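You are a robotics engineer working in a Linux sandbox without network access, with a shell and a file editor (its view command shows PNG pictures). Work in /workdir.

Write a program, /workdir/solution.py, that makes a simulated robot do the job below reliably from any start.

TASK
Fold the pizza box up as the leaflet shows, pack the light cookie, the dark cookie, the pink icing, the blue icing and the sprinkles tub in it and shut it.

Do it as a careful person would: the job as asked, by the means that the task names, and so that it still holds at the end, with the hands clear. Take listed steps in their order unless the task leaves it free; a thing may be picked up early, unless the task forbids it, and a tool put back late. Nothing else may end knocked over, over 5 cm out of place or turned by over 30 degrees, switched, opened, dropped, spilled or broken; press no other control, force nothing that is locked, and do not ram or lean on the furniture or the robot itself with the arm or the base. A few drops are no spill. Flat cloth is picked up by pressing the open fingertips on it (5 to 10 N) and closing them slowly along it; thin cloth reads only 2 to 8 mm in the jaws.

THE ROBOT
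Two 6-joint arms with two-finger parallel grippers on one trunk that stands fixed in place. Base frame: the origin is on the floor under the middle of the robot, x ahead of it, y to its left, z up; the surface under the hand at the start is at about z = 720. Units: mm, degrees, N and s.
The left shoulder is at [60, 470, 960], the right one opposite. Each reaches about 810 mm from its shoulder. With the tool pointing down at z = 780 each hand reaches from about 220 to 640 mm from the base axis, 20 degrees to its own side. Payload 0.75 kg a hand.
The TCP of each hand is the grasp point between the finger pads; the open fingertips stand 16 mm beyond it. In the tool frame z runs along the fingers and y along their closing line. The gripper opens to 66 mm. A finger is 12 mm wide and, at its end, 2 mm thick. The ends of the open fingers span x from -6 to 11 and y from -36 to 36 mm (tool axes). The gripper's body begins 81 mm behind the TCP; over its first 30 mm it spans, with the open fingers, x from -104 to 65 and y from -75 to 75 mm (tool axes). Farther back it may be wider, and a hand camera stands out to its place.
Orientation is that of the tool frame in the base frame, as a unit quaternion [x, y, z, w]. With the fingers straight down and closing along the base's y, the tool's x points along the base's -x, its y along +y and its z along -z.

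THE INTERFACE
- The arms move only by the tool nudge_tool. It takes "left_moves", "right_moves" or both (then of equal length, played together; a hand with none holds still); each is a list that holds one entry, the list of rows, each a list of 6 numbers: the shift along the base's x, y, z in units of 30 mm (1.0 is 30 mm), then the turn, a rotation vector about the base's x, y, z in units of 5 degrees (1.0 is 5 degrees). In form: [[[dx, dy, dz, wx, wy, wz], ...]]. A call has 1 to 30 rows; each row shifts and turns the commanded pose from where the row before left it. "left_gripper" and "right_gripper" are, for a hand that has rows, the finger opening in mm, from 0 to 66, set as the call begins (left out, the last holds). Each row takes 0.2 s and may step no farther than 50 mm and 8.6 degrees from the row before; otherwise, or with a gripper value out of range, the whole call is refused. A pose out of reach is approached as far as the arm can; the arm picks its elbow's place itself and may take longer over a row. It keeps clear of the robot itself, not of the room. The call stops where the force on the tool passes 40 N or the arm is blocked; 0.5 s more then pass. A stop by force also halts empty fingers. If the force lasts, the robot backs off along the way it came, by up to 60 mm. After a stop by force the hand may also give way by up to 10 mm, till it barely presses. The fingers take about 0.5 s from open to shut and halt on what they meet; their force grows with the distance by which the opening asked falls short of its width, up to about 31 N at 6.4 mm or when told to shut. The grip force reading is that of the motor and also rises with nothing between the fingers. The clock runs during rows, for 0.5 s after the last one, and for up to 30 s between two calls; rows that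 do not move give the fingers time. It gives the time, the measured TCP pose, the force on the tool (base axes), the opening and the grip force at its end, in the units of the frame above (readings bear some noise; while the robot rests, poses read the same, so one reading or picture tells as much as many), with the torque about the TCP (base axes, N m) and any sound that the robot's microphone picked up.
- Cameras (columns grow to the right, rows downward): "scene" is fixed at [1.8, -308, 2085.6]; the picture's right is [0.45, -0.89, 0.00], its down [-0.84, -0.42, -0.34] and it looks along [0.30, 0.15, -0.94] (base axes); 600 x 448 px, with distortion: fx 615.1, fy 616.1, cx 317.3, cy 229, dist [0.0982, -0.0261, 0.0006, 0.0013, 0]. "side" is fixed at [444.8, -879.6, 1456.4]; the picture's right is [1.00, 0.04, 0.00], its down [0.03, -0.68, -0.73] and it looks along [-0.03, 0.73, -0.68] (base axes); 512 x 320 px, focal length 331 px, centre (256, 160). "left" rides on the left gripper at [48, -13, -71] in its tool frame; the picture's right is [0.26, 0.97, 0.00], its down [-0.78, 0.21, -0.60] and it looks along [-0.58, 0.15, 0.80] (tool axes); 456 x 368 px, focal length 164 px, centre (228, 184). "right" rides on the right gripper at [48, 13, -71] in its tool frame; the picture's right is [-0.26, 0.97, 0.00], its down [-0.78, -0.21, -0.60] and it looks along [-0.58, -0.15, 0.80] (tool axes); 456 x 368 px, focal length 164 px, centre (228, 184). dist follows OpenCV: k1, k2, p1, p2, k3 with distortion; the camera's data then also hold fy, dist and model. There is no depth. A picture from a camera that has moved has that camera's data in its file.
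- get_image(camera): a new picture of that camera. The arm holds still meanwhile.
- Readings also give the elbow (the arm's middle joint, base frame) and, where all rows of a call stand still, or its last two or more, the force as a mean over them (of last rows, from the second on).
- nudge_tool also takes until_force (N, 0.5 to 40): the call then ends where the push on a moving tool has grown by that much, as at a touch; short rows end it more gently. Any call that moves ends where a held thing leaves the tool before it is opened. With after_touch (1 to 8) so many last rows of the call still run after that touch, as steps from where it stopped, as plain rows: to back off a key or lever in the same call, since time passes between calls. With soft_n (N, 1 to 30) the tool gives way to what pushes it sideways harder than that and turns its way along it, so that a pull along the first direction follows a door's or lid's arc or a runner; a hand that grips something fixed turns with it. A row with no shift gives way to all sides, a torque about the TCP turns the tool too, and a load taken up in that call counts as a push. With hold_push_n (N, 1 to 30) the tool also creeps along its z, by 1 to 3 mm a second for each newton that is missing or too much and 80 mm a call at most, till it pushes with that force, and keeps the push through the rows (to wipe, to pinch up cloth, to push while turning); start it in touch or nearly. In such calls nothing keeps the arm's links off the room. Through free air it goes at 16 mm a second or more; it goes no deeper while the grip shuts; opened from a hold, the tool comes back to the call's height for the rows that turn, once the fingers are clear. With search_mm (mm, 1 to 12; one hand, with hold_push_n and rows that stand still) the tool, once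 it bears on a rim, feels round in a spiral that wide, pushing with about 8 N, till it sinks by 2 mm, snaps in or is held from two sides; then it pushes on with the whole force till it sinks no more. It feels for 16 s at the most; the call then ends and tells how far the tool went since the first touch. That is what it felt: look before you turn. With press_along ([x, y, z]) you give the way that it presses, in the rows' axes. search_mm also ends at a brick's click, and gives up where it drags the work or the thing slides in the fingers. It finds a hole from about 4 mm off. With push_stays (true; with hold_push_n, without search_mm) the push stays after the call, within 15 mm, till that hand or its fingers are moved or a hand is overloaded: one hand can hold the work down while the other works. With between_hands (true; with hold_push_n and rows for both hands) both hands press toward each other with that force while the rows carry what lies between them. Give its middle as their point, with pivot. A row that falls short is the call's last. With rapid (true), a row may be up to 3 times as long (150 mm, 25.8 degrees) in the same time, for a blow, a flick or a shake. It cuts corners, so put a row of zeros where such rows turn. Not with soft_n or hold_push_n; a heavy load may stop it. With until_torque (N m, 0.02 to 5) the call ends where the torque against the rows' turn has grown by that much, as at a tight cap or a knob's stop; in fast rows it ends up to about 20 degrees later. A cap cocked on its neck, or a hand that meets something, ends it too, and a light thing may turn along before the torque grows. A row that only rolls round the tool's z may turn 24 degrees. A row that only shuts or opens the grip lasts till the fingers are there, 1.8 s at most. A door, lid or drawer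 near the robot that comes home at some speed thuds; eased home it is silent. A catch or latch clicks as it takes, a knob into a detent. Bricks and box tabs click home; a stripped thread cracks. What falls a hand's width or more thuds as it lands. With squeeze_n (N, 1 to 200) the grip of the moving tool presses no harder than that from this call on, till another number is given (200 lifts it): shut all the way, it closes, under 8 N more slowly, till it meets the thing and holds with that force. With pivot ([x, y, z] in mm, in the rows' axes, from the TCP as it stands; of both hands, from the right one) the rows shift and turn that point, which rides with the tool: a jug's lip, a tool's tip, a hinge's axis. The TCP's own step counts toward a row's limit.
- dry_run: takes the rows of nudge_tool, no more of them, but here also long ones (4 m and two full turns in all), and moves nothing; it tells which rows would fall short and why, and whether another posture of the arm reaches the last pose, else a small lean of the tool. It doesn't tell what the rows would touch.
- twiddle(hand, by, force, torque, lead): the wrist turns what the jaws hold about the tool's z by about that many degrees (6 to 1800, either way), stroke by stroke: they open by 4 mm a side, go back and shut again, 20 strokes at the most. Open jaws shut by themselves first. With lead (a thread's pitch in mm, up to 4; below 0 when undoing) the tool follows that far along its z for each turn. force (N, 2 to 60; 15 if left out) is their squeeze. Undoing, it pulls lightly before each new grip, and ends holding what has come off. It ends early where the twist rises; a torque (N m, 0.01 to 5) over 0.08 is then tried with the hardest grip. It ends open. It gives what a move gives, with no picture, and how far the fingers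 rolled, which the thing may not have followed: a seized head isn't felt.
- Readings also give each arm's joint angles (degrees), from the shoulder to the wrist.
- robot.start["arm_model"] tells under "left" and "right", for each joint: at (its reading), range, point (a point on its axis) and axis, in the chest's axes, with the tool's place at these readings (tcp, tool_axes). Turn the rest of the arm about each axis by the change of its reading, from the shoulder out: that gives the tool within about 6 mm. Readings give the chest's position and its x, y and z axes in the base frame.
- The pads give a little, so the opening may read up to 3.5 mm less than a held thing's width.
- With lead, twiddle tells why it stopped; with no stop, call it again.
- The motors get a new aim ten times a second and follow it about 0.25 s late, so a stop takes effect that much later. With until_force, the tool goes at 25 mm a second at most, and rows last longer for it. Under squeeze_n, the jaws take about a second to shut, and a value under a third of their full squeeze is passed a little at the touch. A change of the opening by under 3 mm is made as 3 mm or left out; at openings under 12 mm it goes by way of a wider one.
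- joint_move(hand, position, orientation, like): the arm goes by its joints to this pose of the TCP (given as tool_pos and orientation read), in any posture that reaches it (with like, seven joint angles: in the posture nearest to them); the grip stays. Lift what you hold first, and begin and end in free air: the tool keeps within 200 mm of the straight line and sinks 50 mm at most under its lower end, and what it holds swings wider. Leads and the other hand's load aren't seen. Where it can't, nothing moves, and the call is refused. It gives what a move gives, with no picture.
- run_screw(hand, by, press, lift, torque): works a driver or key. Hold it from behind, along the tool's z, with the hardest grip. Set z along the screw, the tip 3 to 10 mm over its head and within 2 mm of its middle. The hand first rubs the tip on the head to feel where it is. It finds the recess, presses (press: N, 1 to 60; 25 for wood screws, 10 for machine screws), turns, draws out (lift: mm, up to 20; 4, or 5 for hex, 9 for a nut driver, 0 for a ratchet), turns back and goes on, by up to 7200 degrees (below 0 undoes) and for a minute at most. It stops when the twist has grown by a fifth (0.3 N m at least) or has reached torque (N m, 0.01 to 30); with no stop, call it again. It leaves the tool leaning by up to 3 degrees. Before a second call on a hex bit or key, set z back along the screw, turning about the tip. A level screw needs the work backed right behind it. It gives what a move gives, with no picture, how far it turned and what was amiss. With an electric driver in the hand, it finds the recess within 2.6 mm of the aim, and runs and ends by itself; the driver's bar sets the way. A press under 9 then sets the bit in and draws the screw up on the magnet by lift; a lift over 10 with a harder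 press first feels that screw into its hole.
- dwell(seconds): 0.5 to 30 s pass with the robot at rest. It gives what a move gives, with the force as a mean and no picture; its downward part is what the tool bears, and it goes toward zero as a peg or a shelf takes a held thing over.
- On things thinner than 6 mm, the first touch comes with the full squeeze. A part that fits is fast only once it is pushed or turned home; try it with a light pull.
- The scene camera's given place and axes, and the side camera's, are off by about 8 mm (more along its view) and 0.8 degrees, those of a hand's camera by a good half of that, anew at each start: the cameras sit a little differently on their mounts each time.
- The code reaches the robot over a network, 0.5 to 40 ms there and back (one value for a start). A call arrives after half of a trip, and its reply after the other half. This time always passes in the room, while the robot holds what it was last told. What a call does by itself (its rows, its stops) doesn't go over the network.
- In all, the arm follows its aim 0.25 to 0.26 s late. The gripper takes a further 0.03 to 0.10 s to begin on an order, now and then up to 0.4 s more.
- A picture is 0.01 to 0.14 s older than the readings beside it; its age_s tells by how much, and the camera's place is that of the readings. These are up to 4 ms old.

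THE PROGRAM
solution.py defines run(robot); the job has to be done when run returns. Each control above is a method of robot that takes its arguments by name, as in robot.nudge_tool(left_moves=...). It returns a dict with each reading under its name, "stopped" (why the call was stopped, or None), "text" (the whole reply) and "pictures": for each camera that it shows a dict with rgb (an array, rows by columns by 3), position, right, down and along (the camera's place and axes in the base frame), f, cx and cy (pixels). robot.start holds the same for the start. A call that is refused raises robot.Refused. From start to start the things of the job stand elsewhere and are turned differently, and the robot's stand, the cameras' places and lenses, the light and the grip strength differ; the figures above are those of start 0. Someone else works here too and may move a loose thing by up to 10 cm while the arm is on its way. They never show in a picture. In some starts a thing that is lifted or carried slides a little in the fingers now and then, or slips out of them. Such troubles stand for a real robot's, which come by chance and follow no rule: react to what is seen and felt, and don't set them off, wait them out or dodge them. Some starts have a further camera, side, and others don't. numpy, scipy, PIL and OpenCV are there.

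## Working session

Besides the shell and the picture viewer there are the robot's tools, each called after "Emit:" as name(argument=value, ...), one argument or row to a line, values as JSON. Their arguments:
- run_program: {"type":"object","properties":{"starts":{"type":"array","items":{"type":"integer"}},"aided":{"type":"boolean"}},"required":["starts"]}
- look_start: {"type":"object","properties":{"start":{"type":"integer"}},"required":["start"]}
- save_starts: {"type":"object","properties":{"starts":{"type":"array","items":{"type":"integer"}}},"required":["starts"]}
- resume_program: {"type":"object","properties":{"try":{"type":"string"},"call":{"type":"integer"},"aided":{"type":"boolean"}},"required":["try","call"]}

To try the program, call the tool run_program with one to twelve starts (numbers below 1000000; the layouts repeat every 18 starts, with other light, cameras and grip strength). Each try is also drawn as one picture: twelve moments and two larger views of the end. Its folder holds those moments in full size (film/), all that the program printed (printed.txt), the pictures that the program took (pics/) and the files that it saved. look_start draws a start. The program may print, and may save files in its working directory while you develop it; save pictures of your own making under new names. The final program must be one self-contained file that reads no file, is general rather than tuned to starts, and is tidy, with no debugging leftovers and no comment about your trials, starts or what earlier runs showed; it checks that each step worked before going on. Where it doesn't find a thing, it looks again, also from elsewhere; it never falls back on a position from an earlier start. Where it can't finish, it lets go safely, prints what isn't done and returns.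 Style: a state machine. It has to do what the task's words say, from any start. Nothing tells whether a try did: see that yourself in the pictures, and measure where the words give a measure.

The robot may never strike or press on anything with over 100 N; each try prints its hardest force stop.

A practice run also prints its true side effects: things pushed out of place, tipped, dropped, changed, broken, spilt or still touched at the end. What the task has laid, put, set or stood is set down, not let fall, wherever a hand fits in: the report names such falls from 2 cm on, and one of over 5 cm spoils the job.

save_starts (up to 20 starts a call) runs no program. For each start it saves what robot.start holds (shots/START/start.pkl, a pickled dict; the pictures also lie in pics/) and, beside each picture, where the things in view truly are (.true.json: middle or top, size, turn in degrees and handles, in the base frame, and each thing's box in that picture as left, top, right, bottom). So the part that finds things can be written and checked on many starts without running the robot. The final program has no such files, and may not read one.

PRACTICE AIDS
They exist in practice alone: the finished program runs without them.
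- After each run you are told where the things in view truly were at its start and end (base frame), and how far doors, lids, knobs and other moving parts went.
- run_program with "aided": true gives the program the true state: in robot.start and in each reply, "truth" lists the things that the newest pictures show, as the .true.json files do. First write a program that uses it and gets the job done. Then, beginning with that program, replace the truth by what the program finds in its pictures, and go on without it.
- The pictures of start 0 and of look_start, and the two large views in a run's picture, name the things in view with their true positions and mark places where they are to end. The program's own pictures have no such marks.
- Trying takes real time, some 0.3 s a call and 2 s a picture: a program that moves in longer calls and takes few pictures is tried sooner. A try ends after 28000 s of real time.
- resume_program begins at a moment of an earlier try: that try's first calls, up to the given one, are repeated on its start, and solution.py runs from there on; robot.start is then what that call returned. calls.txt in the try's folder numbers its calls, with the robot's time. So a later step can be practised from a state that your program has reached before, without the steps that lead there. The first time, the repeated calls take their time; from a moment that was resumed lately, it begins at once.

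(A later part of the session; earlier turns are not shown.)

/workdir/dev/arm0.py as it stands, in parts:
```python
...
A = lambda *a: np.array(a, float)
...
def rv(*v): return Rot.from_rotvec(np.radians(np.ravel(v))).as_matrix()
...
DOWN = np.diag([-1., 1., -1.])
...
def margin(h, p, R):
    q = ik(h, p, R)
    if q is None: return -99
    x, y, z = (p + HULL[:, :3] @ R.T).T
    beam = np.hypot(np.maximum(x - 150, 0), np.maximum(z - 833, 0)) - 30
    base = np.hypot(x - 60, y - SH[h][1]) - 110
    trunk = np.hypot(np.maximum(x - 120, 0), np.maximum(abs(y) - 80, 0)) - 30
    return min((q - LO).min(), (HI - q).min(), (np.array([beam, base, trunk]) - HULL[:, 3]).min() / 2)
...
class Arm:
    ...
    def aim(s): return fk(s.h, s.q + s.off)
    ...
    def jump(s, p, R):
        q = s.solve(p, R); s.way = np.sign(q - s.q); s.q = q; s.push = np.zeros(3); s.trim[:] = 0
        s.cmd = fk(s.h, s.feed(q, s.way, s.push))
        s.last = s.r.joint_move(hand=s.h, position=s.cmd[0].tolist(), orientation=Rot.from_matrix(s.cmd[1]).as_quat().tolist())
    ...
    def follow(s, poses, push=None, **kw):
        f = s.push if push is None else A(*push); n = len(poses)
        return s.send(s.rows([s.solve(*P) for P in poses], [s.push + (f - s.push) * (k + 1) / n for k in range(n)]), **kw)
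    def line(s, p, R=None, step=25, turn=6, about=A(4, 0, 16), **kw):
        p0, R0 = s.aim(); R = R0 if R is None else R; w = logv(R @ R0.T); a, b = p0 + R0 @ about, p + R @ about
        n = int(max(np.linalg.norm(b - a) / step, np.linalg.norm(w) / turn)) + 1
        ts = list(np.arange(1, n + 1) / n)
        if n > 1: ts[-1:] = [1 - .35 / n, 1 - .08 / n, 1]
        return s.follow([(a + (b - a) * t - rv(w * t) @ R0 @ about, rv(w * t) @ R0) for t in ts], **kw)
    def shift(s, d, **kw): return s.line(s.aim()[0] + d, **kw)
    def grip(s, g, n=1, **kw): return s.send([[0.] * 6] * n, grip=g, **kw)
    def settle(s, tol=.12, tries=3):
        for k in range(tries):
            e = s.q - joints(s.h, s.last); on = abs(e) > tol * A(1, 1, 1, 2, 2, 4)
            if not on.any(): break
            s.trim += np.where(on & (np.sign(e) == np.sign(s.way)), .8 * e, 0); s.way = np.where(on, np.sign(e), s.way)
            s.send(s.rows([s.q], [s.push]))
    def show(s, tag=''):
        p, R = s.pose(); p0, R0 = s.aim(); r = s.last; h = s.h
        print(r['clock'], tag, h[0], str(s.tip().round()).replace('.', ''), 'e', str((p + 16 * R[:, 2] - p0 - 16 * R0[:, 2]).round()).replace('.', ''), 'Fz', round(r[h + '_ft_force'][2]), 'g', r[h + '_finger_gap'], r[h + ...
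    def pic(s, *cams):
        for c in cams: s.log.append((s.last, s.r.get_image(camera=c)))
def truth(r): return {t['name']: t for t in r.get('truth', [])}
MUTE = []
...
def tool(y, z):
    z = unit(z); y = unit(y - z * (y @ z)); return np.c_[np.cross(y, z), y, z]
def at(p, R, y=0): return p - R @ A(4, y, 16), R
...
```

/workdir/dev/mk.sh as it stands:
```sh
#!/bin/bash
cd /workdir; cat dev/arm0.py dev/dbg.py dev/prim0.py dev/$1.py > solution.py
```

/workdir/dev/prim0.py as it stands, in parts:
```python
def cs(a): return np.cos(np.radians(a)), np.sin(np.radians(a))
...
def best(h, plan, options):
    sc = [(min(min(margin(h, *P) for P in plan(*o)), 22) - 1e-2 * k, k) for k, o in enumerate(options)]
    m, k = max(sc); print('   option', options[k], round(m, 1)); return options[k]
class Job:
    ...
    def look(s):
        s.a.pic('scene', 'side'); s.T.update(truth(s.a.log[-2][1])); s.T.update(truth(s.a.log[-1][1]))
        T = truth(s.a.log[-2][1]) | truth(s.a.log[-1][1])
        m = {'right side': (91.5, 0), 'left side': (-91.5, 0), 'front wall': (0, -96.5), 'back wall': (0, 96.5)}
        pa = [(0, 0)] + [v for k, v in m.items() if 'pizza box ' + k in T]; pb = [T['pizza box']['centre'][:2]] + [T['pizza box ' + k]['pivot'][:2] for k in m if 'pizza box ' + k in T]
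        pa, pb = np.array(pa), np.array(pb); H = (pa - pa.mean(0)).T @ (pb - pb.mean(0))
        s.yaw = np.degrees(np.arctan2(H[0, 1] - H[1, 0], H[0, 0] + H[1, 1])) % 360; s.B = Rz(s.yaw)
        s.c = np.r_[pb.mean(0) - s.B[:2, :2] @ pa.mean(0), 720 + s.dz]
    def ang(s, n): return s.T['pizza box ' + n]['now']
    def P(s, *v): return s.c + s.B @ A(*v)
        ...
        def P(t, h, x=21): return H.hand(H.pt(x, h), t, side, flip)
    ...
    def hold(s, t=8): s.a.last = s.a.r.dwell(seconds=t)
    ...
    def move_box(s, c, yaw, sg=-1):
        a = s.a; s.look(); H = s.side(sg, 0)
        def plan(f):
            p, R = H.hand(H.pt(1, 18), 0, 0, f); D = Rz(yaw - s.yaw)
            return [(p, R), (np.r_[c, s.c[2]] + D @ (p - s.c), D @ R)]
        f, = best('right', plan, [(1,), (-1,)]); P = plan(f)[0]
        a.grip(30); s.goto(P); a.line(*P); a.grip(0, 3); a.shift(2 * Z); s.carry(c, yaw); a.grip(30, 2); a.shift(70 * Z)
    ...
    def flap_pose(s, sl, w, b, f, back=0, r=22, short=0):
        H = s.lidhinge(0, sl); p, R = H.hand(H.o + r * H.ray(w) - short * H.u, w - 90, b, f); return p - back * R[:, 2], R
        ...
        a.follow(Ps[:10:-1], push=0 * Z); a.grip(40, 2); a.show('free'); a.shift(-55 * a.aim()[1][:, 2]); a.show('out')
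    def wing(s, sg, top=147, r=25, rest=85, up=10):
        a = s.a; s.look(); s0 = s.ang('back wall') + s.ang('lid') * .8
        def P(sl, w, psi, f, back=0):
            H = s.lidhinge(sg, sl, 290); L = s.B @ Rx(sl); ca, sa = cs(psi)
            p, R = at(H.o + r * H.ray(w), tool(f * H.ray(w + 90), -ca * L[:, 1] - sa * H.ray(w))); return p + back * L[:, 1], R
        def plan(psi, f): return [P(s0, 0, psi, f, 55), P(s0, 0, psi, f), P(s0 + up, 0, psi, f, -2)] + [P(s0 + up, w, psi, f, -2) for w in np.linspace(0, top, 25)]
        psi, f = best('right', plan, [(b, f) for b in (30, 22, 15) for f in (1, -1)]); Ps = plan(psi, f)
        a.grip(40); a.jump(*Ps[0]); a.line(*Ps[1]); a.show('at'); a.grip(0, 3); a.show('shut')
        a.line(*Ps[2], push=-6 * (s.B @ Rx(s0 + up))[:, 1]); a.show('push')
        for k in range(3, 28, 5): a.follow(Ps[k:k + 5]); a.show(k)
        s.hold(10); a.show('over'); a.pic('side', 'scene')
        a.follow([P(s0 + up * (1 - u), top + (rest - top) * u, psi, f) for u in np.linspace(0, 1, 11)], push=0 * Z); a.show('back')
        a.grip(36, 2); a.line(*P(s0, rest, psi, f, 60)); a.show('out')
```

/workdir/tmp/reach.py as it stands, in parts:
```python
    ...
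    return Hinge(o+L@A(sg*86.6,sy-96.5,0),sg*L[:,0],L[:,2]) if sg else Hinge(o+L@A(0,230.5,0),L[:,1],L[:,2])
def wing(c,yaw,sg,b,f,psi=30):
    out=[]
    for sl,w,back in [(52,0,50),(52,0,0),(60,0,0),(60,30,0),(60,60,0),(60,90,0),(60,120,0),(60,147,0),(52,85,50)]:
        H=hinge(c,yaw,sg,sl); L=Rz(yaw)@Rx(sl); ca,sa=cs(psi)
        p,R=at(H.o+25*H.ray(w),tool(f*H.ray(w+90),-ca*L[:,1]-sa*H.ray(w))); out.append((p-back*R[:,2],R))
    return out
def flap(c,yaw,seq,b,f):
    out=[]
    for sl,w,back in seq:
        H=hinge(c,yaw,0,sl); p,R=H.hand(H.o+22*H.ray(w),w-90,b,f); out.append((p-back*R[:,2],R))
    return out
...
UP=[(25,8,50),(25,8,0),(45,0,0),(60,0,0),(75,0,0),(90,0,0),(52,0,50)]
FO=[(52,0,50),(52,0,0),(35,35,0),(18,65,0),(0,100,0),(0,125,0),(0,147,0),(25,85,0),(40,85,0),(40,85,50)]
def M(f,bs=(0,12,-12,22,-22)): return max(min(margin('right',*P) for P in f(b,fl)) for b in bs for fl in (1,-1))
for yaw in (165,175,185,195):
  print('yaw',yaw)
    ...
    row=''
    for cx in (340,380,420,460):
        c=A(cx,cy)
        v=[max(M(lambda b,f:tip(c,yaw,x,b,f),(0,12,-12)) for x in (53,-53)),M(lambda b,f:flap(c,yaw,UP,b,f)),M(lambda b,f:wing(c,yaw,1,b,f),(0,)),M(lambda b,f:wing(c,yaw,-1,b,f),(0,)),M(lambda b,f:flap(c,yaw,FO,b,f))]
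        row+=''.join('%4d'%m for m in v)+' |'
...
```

```bash
cd /workdir; python3 - <<'E'
s=open('tmp/reach.py').read()
s=s.replace("[(52,0,50),(52,0,0),(60,0,0),(60,30,0),(60,60,0),(60,90,0),(60,120,0),(60,147,0),(52,85,50)]","[(19,0,45),(19,0,0),(28,0,0),(28,30,0),(28,60,0),(28,90,0),(28,120,0),(28,150,0),(19,85,50)]")
s=s.replace("psi=30):","psi=30):\n    psi=b")
s=s.replace("out.append((p-back*R[:,2],R))\n    return out\ndef flap","out.append((p+back*L[:,1],R))\n    return out\ndef flap")
s=s.replace("FO=[(52,0,50),(52,0,0),(35,35,0),(18,65,0),(0,100,0),(0,125,0),(0,147,0),(25,85,0),(40,85,0),(40,85,50)]","FO=[(18,10,50),(18,10,0),(10,50,0),(0,100,0),(0,125,0),(0,150,0),(18,85,0),(18,85,50)]")
s=s.replace("M(lambda b,f:flap(c,yaw,UP,b,f)),","").replace("(0,)),","(22,30,38)),")
s=s.replace("(165,175,185,195)","(160,170,180,190)").replace("(340,380,420,460)","(340,370,400,430,460)")
open('tmp/reach.py','w').write(s)
E
python3 tmp/reach.py;  cat runs/036*/calls.txt | tail -81 | awk '{printf "%s:%s:%s ", $1,$2,substr($4,1,3)}'
```

```text
yaw 160
-160   22 -59   4 -11 |  25 -65  14   2 |  27 -58  18  15 |  24 -45  16  15 |  22 -33  13  16 |
-220   23 -59   4 -11 |  27 -55  17   2 |  27 -52  15  16 |  24 -37  12  17 |  24 -31   9  18 |
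-280   26 -51   4 -11 |  28 -45  13   2 |  26 -37  10  16 |  23 -37   7  18 |  27 -31   3  19 |
-340   28 -37   4 -11 |  26 -37   6   2 |  24 -37   3  13 |  26 -37   0  19 |  28 -31  -6  20 |
yaw 170
-160   27 -56  16  17 |  25 -43  13  18 |  23 -31  10  19 |  27 -24   6  17 |  26 -12   1  15 |
-220   27 -44  13  19 |  25 -37  10  20 |  24 -31   6  18 |  28 -24   1  19 |  26 -12  -5  17 |
-280   26 -37   7  16 |  24 -37   4  20 |  26 -31   0  19 |  28 -24  -8  20 |  26 -12 -99  18 |
-340   25 -37   0  13 |  23 -37  -6  14 |  27 -31 -99  17 |  26 -24 -99  16 |  24 -12 -99  13 |
yaw 180
-160   24 -31   8  18 |  26 -19   3  19 |  27  -4  -2  18 |  25  10 -14  15 |  22  25 -99  13 |
-220   24 -31   3  20 |  27 -19  -2  18 |  27  -4 -12  19 |  25  10 -99  17 |  22  25 -99  15 |
-280   23 -31  -3  14 |  27 -19 -14  17 |  27  -4 -99  16 |  24  10 -99  12 |  22  22 -99  10 |
-340   23 -31 -99  12 |  27 -19 -99  10 |  25  -4 -99   7 |  23  10 -99   8 |  22  17 -99   7 |
yaw 190
-160   28  -2  -6  20 |  26  11 -99  18 |  23  25 -99  16 |  24  24 -99  13 |  23  22 -99  15 |
-220   28  -2 -99  18 |  26  11 -99  15 |  24  23 -99  11 |  22  22 -99  11 |  23  19 -99   9 |
-280   27  -2 -99  12 |  25  11 -99   8 |  23  20 -99   7 |  21  18 -99   6 |  22  15 -99   1 |
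-340   26  -2 -99   3 |  24  11 -99   5 |  21  15 -99   1 |  20  11 -99   1 |  20   8 -99  -1 |
263:447.7:nud 264:449.0:nud 265:449.1:get 266:449.1:get 267:450.0:nud 268:452.0:joi 269:453.5:nud 270:454.8:nud 271:455.7:nud 272:458.4:nud 273:459.5:nud 274:461.1:nud 275:461.1:get 276:461.1:get 277:461.9:nud 278:463.6:joi 279:465.1:nud 280:466.4:nud 281:467.2:nud 282:470.3:nud 283:478.8:dwe 284:481.4:nud 285:482.5:nud 286:484.1:nud 287:484.2:get 288:484.2:get 289:484.9:nud 290:486.1:joi 291:487.6:nud 292:489.0:nud 293:489.9:nud 294:493.7:nud 295:502.3:dwe 296:504.7:nud 297:505.8:nud 298:507.4:nud 299:507.4:get 300:507.4:get 301:508.1:nud 302:509.2:joi 303:510.7:nud 304:512.0:nud 305:512.8:nud 306:516.1:nud 307:524.6:dwe 308:524.7:get 309:524.7:get 310:528.0:nud 311:529.2:nud 312:531.0:nud 313:531.0:get 314:531.0:get 315:532.0:nud 316:534.1:joi 317:535.5:nud 318:537.0:nud 319:539.7:nud 320:542.5:nud 321:551.0:dwe 322:551.0:get 323:554.2:nud 324:555.3:nud 325:556.8:nud 326:556.9:get 327:556.9:get 328:557.6:nud 329:559.1:joi 330:560.7:nud 331:562.0:nud 332:563.3:nud 333:564.9:nud 334:566.4:nud 335:567.9:nud 336:569.5:nud 337:571.0:nud 338:581.5:dwe 339:581.6:get 340:581.6:get 341:584.3:nud 342:585.5:nud 343:587.0:nud 
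```

```bash
cd /workdir; python3 - <<'E'
s=open('dev/prim0.py').read()
s=s.replace("for b in (30, 22, 15) for f in (1, -1)]); Ps = plan(psi, f)","for b in (32, 25, 18) for f in (1, -1)]); Ps = plan(psi, f)").replace("def wing(s, sg, top=147, r=25, rest=85, up=10)","def wing(s, sg, top=150, r=25, rest=87, up=9)")
s=s.replace("for k in range(3, 28, 5): a.follow(Ps[k:k + 5]); a.show(k)","a.follow(Ps[3:18]); a.show('mid'); a.follow(Ps[18:])")
s+='''    def flap(s, top=152, rest=88):
        a = s.a; s.look(); s0 = s.ang('back wall') + s.ang('lid') * .8
        def plan(b, f): return [s.flap_pose(s0, 8, b, f, 50), s.flap_pose(s0, 8, b, f)] + [s.flap_pose(s0 * (1 - u), 8 + 92 * u, b, f) for u in np.linspace(0, 1, 16)] + [s.flap_pose(0, w, b, f) for w in np.linspace(100, top, 11)[1:]]
        b, f = best('right', plan, [(b, f) for b in (0, 12, -12, 22, -22) for f in (1, -1)]); Ps = plan(b, f)
        a.grip(56); a.jump(*Ps[0]); a.line(*Ps[1]); a.show('at'); a.grip(0, 3); a.show('shut')
        a.follow(Ps[2:18]); a.show('100'); a.follow(Ps[18:], push=-3 * Z); s.hold(10); a.show('over'); a.pic('side')
        a.follow([s.flap_pose(s0 * u, top + (rest - top) * u, b, f) for u in np.linspace(0, 1, 14)], push=0 * Z); a.show('back')
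        a.grip(36, 2); a.shift(-60 * a.aim()[1][:, 2]); a.show('out')
'''
open('dev/prim0.py','w').write(s)
E
cat > dev/e7.py <<'E'
def run(robot):
    s = Job(robot); a = s.a; MUTE[:] = ['front', 'inner', 'side', 'ear']
    a.shift(60 * Z); s.move_box((385, -220), 163, 1); s.wing(-1); s.flap()
    a.jump(A(420, -600, 980), DOWN); a.pic('scene', 'side')
E
dev/mk.sh e7
```

```text
(no output)
```

Emit:
resume_program(
  try="036_start13",
  call=343,
  aided=true,
)

```text
start 13: the program ran to its end; ended at 658 s after 42 calls; force stops 2, the hardest at 54 N; side effects: none; picture: runs/037_start13/film.png
truly, at the start (base frame, mm): pizza box middle [358.0, -161.0, 721.0], turned -180.0 degrees; light cookie middle [331.0, 256.0, 732.0], turned -92.0 degrees; pizza box inside top [358.0, -163.0, 723.0], turned -180.0 degrees; dark cookie middle [341.0, 179.0, 732.0], turned -72.0 degrees; pink icing middle [418.0, 253.0, 735.0], turned -92.0 degrees; blue icing middle [426.0, 176.0, 735.0], turned -92.0 degrees; sprinkles tub middle [500.0, 212.0, 735.0], turned -92.0 degrees; pizza box right front ear middle [242.0, -39.0, 721.0], turned to -0.0 degrees (shut 90.0, open 0.0); pizza box front wall middle [358.0, -40.0, 721.0], turned to -0.0 degrees (shut 90.0, open 0.0); pizza box wall top middle [358.0, -13.0, 721.0], turned to -0.0 degrees (shut 90.0, open 0.0); pizza box inner wall middle [358.0, 14.0, 721.0], turned to 0.0 degrees (shut 90.0, open 0.0); pizza box right side middle [243.0, -162.0, 721.0], turned to 0.0 degrees (shut 90.0, open 0.0); teal party tray middle [412.0, 215.0, 725.0], turned -92.0 degrees; pizza box left front ear middle [473.0, -38.0, 721.0], turned to -0.0 degrees (shut 90.0, open 0.0); pizza box left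 side middle [474.0, -161.0, 721.0], turned to 0.0 degrees (shut 90.0, open 0.0); pizza box right back ear middle [243.0, -282.0, 721.0], turned to 0.0 degrees (shut 90.0, open 0.0)
truly, at the end (base frame, mm): pizza box middle [385.0, -217.0, 721.0], turned 166.0 degrees; light cookie middle [331.0, 256.0, 732.0], turned -92.0 degrees; pizza box inside top [384.0, -218.0, 723.0], turned 166.0 degrees; dark cookie middle [341.0, 179.0, 732.0], turned -72.0 degrees; pink icing middle [418.0, 253.0, 735.0], turned -92.0 degrees; blue icing middle [426.0, 176.0, 735.0], turned -92.0 degrees; sprinkles tub middle [500.0, 212.0, 735.0], turned -92.0 degrees; pizza box lid flap middle [310.0, -517.0, 818.0], turned to 84.3 degrees (shut 90.0, open 0.0); pizza box left lid wing middle [417.0, -457.0, 787.0], turned to 80.9 degrees (shut 90.0, open 0.0); pizza box lid middle [329.0, -438.0, 769.0], turned to -2.2 degrees (shut 90.0, open 0.0); teal party tray middle [412.0, 215.0, 725.0], turned -92.0 degrees; pizza box right lid wing middle [243.0, -413.0, 787.0], turned to 82.1 degrees (shut 90.0, open 0.0); pizza box left back ear middle [424.0, -324.0, 745.0], turned to 87.8 degrees (shut 90.0, open 0.0); pizza box back wall middle [356.0, -332.0, 730.0], turned to 21.2 degrees (shut 90.0, open 0.0); pizza box right back ear middle [300.0, -291.0, 745.0], turned to 89.9 degrees (shut 90.0, open 0.0); pizza box left side middle [473.0, -239.0, 746.0], turned to 90.1 degrees (shut 90.0, open 0.0)
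truly, parts that move: pizza box right front ear turns from 90 (shut) to 0 (open) degrees: -0 at the start, -0 to -0 on the way, -0 at the end; pizza box front wall turns from 90 (shut) to 0 (open) degrees: -0 at the start, -0 to 89.4 on the way, 89.4 at the end; pizza box wall top turns from 90 (shut) to 0 (open) degrees: -0 at the start, -0 to 83.5 on the way, 83.5 at the end; pizza box inner wall turns from 90 (shut) to 0 (open) degrees: 0 at the start, 0 to 95.6 on the way, 95.6 at the end; pizza box right side turns from 90 (shut) to 0 (open) degrees: 0 at the start, 0 to 91.6 on the way, 91.5 at the end; pizza box left front ear turns from 90 (shut) to 0 (open) degrees: -0 at the start, -0 to -0 on the way, -0 at the end; pizza box left side turns from 90 (shut) to 0 (open) degrees: 0 at the start, 0 to 90.2 on the way, 90.1 at the end; pizza box right back ear turns from 90 (shut) to 0 (open) degrees: 0 at the start, 0 to 152.1 on the way, 89.9 at the end
restored /workdir/runs/036_start13/state.pkl 587.0
   option (1,) 15.1
597.7 carried r [ 297 -193  743] e [-0 -0 -1] Fz 2 g 1.9 32.9  | [383, -220, 725] 163 t1 bw=21.3 rlw=82.1 wt=83.5
   option (18, -1) 16.8
605.5 at r [ 407 -520  788] e [-0  0  0] Fz 4 g 39.8 0.0  | [384, -221, 721] 162 t0 bw=21.3 l=-2.7 lf=-1.4 rlw=82.1
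607.0 shut r [ 407 -519  788] e [-0  0  0] Fz 4 g 1.9 33.0  | [384, -220, 723] 162 t1 bw=20.8 l=-1.9 lf=-1.4 rlw=82.1
608.4 push r [ 412 -503  815] e [1 4 0] Fz -8 g 1.9 32.3  | [384, -215, 721] 163 t0 bw=26.3 l=1.3 lf=-1.4 rlw=82.1
611.9 mid r [ 392 -484  835] e [ 0  4 -1] Fz -6 g 1.9 33.0  | [375, -212, 723] 165 t1 bw=24.3 llw=83.0 l=2.2 lf=-1.4 rlw=82.1
625.0 over r [ 367 -482  826] e [-1  5  1] Fz 5 g 2.4 33.2  | [367, -205, 737] 168 t7 bw=22.3 llw=139.6 l=2.6 lf=-11.0 rlw=82.1
627.8 back r [ 388 -505  810] e [ 0  0 -1] Fz 4 g 1.9 32.7  | [380, -216, 733] 164 t5 bw=21.7 llw=83.0 l=-3.2 lf=-1.4 rlw=82.1
630.4 out r [ 371 -560  833] e [ 0 -1  2] Fz -8 g 35.8 0.0  | [381, -216, 721] 164 t0 bw=21.2 llw=82.8 l=-2.7 lf=-1.4 rlw=82.1
   option (-22, -1) 16.7
634.7 at r [ 289 -537  810] e [-0 -0  0] Fz -4 g 55.7 0.1  | [381, -216, 721] 164 t0 bw=21.2 llw=82.8 l=-2.7 lf=-1.4 rlw=82.1
636.1 shut r [ 289 -537  810] e [0 0 1] Fz 1 g 1.9 32.4  | [381, -216, 722] 164 t1 bw=20.8 llw=82.8 l=-2.0 lf=8.3 rlw=82.1
639.8 100 r [ 293 -527  750] e [1 0 4] Fz 19 g 1.9 32.6  | [380, -225, 755] 164 t20 bw=20.9 llw=82.8 l=-0.6 lf=100.3 rlw=82.1
STOP stopped in row 10 (right hand): the force on the tool passed its limit at 54 N (the readings are from after the stop); the commanded pose is now the measured one
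653.0 over r [ 303 -513  746] e [-2 -0 -1] Fz 0 g 1.9 33.0  | [381, -226, 756] 165 t21 bw=20.8 llw=82.8 l=1.8 lf=142.2 rlw=82.1
STOP stopped in row 3 (right hand): the force on the tool passed its limit at 40 N (the readings are from after the stop); the commanded pose is now the measured one
654.0 back r [ 304 -512  753] e [-0  0 -0] Fz 4 g 1.9 32.3  | [382, -226, 756] 165 t21 bw=20.9 llw=82.8 l=4.3 lf=142.2 rlw=82.1
656.6 out r [ 342 -471  787] e [5 2 4] Fz -5 g 36.0 0.1  | [384, -216, 728] 165 t4 bw=20.8 llw=82.8 l=-2.2 lf=84.3 rlw=82.1
```

```bash
cd /workdir; tail -3 runs/037*/calls.txt; cat >> dev/prim0.py <<'E'
    def pack(s, name, slot, squeeze, arm):
        a = arm; s.look(); a.pic(a.h); s.T.update(truth(a.log[-1][1])); t = s.T[name]; p = A(*t['centre'][:2], 724 + 6 + s.dz * 0); q = s.P(*slot, 3 + 6 - s.dz); d = t['size'][0]
        def G(p, az, tilt): y = A(*cs(az), 0); return at(p, rv(y * tilt) @ tool(y, -Z))
        def plan(az, az2, tilt): return [G(p + 70 * Z, az, tilt), G(p, az, tilt), G(q + 80 * Z, az2, tilt), G(q, az2, tilt)]
        o = [(az, s.yaw + k + e, tl) for tl in (0, 10, -10, 20, -20, 28, -28) for e in (0, 15, -15) for k in (0, 180) for az in (s.yaw + k + e + j for j in (0, 20, -20, 45, -45))]
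        sc = [(min(min(margin(a.h, *P) for P in plan(*v)), 6) - 1e-3 * k, k) for k, v in enumerate(o)]; m, k = max(sc); print(name, o[k], m); Ps = plan(*o[k])
        a.grip(66, squeeze_n=200); a.jump(*Ps[0]); a.line(Ps[1][0] + 20 * Z, Ps[1][1]); a.settle(); a.line(*Ps[1]); a.show('at')
        a.grip(0, 8, squeeze_n=squeeze); a.show('grip'); a.line(*Ps[0]); a.line(*Ps[2]); a.line(Ps[3][0] + 12 * Z, Ps[3][1]); a.line(*Ps[3]); a.show('down')
        a.grip(min(66, d + 7), 3, squeeze_n=200); a.line(*Ps[2]); a.show('up')
E
cat > dev/e7.py <<'E'
def run(robot):
    s = Job(robot); a = s.a; MUTE[:] = ['front', 'inner', 'side', 'ear', 'lid', 'wall']
    s.move_box((370, -60), 185, 1); a.jump(A(420, -450, 980), DOWN)
    for n, slot, f in (('light cookie', (33, 36), 4), ('dark cookie', (33, -34), 4), ('pink icing', (-42, 50), 6), ('blue icing', (-42, 3), 6), ('sprinkles tub', (-42, -44), 6)):
        s.pack(n, slot, f, s.b)
    s.b.jump(A(350, 330, 1000), DOWN); a.pic('scene', 'side')
E
dev/mk.sh e7
```

```text
383 658.4 s joint_move
384 658.4 s get_image
385 658.4 s get_image
```

```bash
cd /workdir && ls && ls dev && wc -l dev/*.py && cat dev/arm0.py
```

```text
dev
pics
runs
shots
solution.py
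start0
tmp
arm0.py
base0.py
base1.py
base2.py
c.sh
cam0.py
dbg.py
e1.py
e2.py
e3.py
e4.py
e5.py
e6.py
e7.py
fit0.py
kin0.py
mk.sh
mont.py
p.sh
prim0.py
v.sh
z.py
  122 dev/arm0.py
   32 dev/base0.py
   71 dev/base1.py
   15 dev/base2.py
   15 dev/cam0.py
   38 dev/dbg.py
   20 dev/e1.py
   27 dev/e2.py
   25 dev/e3.py
   18 dev/e4.py
   18 dev/e5.py
    3 dev/e6.py
    6 dev/e7.py
   67 dev/fit0.py
   22 dev/kin0.py
   13 dev/mont.py
  186 dev/prim0.py
   10 dev/z.py
  708 total
import numpy as np, pickle
from scipy.spatial.transform import Rotation as Rot
np.set_printoptions(suppress=True, precision=1, linewidth=220)
A = lambda *a: np.array(a, float)
X, Y, Z = np.eye(3)
def rv(*v): return Rot.from_rotvec(np.radians(np.ravel(v))).as_matrix()
def logv(R): return np.degrees(Rot.from_matrix(R).as_rotvec())
def unit(v): return v / np.linalg.norm(v)
SH = {'left': A(60, 470, 960), 'right': A(60, -470, 960)}
def Rx(a): c,s=np.cos(np.radians(a)),np.sin(np.radians(a)); return np.array([[1,0,0],[0,c,-s],[0,s,c]])
def Ry(a): c,s=np.cos(np.radians(a)),np.sin(np.radians(a)); return np.array([[c,0,s],[0,1,0],[-s,0,c]])
def Rz(a): c,s=np.cos(np.radians(a)),np.sin(np.radians(a)); return np.array([[c,-s,0],[s,c,0],[0,0,1]])
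TM=np.array([[0,0,1],[0,1,0],[-1,0,0.]])
DOWN = np.diag([-1., 1., -1.])
def joints(h,r):
    return ik(h, A(*r[h+'_tool_pos']), Rot.from_quat(r[h+'_orientation']).as_matrix())
def fk(h,q,full=False):
    R1=Rz(q[0]); R2=R1@Ry(q[1]); e=SH[h]+R2@A(59.62,0,299.98); R3=R2@Ry(q[2]-90); w=e+R3@A(300,0,0); R4=R3@Rx(q[3]); R5=R4@Ry(q[4]); R6=R5@Rx(q[5])
    p=w+199.8*R6[:,0]
    if full: return p,R6@TM,[SH[h],SH[h],e,w,w,w],[R1[:,2],R2[:,1],R3[:,1],R4[:,0],R5[:,1],R6[:,0]]
    return p,R6@TM
def grav(h,q):
    p,R,O,ax=fk(h,q,True); g=A(0,0,-9.81)/1000
    ms=[(1,0.8,(O[1]*0.3+O[2]*0.7)),(2,0.8,O[2]*0.65+O[3]*0.35),(3,0.32,O[2]*0.15+O[3]*0.85),(4,0.41,O[3]+50*ax[5]),(5,0.45,O[3]+110*ax[5]-12*R[:,0])]
    return A(*[sum(np.cross(c-O[j],m*g)@ax[j] for k,m,c in ms if k>=j) for j in range(6)])
def jac(h,q,at):
    p,R,O,ax=fk(h,q,True)
    return np.array([np.cross(ax[j],at-O[j]) for j in range(6)]).T/1000
def ik(h, p, R):
    w = p - 199.8 * R[:, 2] - SH[h]
    q1 = np.degrees(np.arctan2(w[1], w[0])); r = np.hypot(w[0], w[1]); d = np.hypot(r, w[2])
    a, b = 305.85, 300.
    if d > a + b: return None
    el = np.arctan2(w[2], r) + np.arccos((a * a + d * d - b * b) / (2 * a * d))
    q2 = 90 - np.degrees(el) - 11.24
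    pitch = -np.degrees(np.arctan2(w[2] - a * np.sin(el), r - a * np.cos(el)))
    M = (Rz(q1) @ Ry(pitch)).T @ R @ TM.T
    q4, q5, q6 = np.degrees([np.arctan2(M[1, 0], -M[2, 0]), np.arccos(np.clip(M[0, 0], -1, 1)), np.arctan2(M[0, 1], M[0, 2])])
    return A(q1, q2, pitch + 90 - q2, q4, q5, q6)
LO, HI = A(-170, -100, 5, -170, 12, -172), A(170, 67, 170, 170, 123, 172)
HULL = A((4, 33, 16, 20), (4, -33, 16, 20), (0, 70, -90, 22), (0, -70, -90, 22), (-90, 0, -95, 35), (55, 0, -85, 32), (0, 0, -130, 45), (0, 0, -200, 40))
def margin(h, p, R):
    q = ik(h, p, R)
    if q is None: return -99
    x, y, z = (p + HULL[:, :3] @ R.T).T
    beam = np.hypot(np.maximum(x - 150, 0), np.maximum(z - 833, 0)) - 30
    base = np.hypot(x - 60, y - SH[h][1]) - 110
    trunk = np.hypot(np.maximum(x - 120, 0), np.maximum(abs(y) - 80, 0)) - 30
    return min((q - LO).min(), (HI - q).min(), (np.array([beam, base, trunk]) - HULL[:, 3]).min() / 2)
SAG = A(0, .15, .13, .45, .45, 0)
GIVE = A(.35, .1, .11, .35, .5, 2.)
class Arm:
    def __init__(s, robot, h, off=np.zeros(6)):
        s.r, s.h, s.off, s.last = robot, h, A(*off), robot.start
        s.way = np.zeros(6); s.q = joints(h, s.last); s.push = np.zeros(3); s.trim = np.zeros(6)
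        s.cmd = fk(h, s.feed(s.q, s.way, s.push)); s.gap = s.last[h + '_finger_gap']; s.log = []
    def feed(s, q, way, push):
        g = grav(s.h, q); p, R = fk(s.h, q)
        return q - SAG * g + A(.18, .45 + .085 * abs(g[1]), .55, .22, .3, .25) * way + GIVE * (push @ jac(s.h, q, p + 16 * R[:, 2])) + s.trim
    def pose(s): return fk(s.h, joints(s.h, s.last) + s.off)
    def aim(s): return fk(s.h, s.q + s.off)
    def tip(s, side=0):
        p, R = s.pose(); return p + R @ A(4, side * s.last[s.h + '_finger_gap'] / 2, 16)
    def solve(s, p, R):
        assert margin(s.h, p, R) > -3, (p, ik(s.h, p, R))
        return ik(s.h, p, R) - s.off
    def jump(s, p, R):
        q = s.solve(p, R); s.way = np.sign(q - s.q); s.q = q; s.push = np.zeros(3); s.trim[:] = 0
        s.cmd = fk(s.h, s.feed(q, s.way, s.push))
        s.last = s.r.joint_move(hand=s.h, position=s.cmd[0].tolist(), orientation=Rot.from_matrix(s.cmd[1]).as_quat().tolist())
    def rows(s, qs, pushes):
        out = []
        for q, f in zip(qs, pushes):
            s.way = np.clip(s.way + (q - s.q) / .05, -1, 1); s.q = q; s.push = f
            p, R = fk(s.h, s.feed(q, s.way, f))
            d, w = p - s.cmd[0], logv(R @ s.cmd[1].T)
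            n = int(max(np.linalg.norm(d) / 49, np.linalg.norm(w) / 8.5)) + 1
            out += [np.r_[d / 30 / n, w / 5 / n].tolist()] * n; s.cmd = (p, R)
        return out
    def send(s, rows, grip=None, **kw):
        if grip is not None: kw[s.h + '_gripper'] = s.gap = grip
        for k in range(0, len(rows), 30):
            s.last = s.r.nudge_tool(**kw, **{s.h + '_moves': [rows[k:k + 30]]})
            if s.last['stopped'] or 'short' in s.last['text']: print('STOP', s.last["stopped"] or s.last["text"][-520:-200])
            if s.last['stopped']:
                s.q = joints(s.h, s.last); s.cmd = fk(s.h, s.q); break
        return s.last
    def follow(s, poses, push=None, **kw):
        f = s.push if push is None else A(*push); n = len(poses)
        return s.send(s.rows([s.solve(*P) for P in poses], [s.push + (f - s.push) * (k + 1) / n for k in range(n)]), **kw)
    def line(s, p, R=None, step=25, turn=6, about=A(4, 0, 16), **kw):
        p0, R0 = s.aim(); R = R0 if R is None else R; w = logv(R @ R0.T); a, b = p0 + R0 @ about, p + R @ about
        n = int(max(np.linalg.norm(b - a) / step, np.linalg.norm(w) / turn)) + 1
        ts = list(np.arange(1, n + 1) / n)
        if n > 1: ts[-1:] = [1 - .35 / n, 1 - .08 / n, 1]
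        return s.follow([(a + (b - a) * t - rv(w * t) @ R0 @ about, rv(w * t) @ R0) for t in ts], **kw)
    def shift(s, d, **kw): return s.line(s.aim()[0] + d, **kw)
    def grip(s, g, n=1, **kw): return s.send([[0.] * 6] * n, grip=g, **kw)
    def settle(s, tol=.12, tries=3):
        for k in range(tries):
            e = s.q - joints(s.h, s.last); on = abs(e) > tol * A(1, 1, 1, 2, 2, 4)
            if not on.any(): break
            s.trim += np.where(on & (np.sign(e) == np.sign(s.way)), .8 * e, 0); s.way = np.where(on, np.sign(e), s.way)
            s.send(s.rows([s.q], [s.push]))
    def show(s, tag=''):
        p, R = s.pose(); p0, R0 = s.aim(); r = s.last; h = s.h
        print(r['clock'], tag, h[0], str(s.tip().round()).replace('.', ''), 'e', str((p + 16 * R[:, 2] - p0 - 16 * R0[:, 2]).round()).replace('.', ''), 'Fz', round(r[h + '_ft_force'][2]), 'g', r[h + '_finger_gap'], r[h + '_finger_force'], r.get('sound') or '', boxtext(r))
    def pic(s, *cams):
        for c in cams: s.log.append((s.last, s.r.get_image(camera=c)))
def truth(r): return {t['name']: t for t in r.get('truth', [])}
MUTE = []
def boxtext(r):
    T = truth(r)
    if 'pizza box' not in T: return ''
    b = T['pizza box']
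    return f"| {[int(v) for v in b['centre']]} {int(b['yaw'] % 360)} t{b['tilt']} " + ' '.join(f"{''.join(w[0] for w in n[10:].split())}={t['now']}" for n, t in sorted(T.items()) if 'now' in t and abs(t['now']) > 0.5 and not any(k in n for k in MUTE))
def boxpose(r):
    b = truth(r)['pizza box']; return A(b['centre'][0], b['centre'][1], 720), Rz(b['yaw'])
def tool(y, z):
    z = unit(z); y = unit(y - z * (y @ z)); return np.c_[np.cross(y, z), y, z]
def at(p, R, y=0): return p - R @ A(4, y, 16), R
OFF13 = {'right': [-0.71,-0.61,0.51,2.88,-0.52,1.05], 'left': [1.8,-1.27,1.65,-4.29,-0.07,-1.84]}
```

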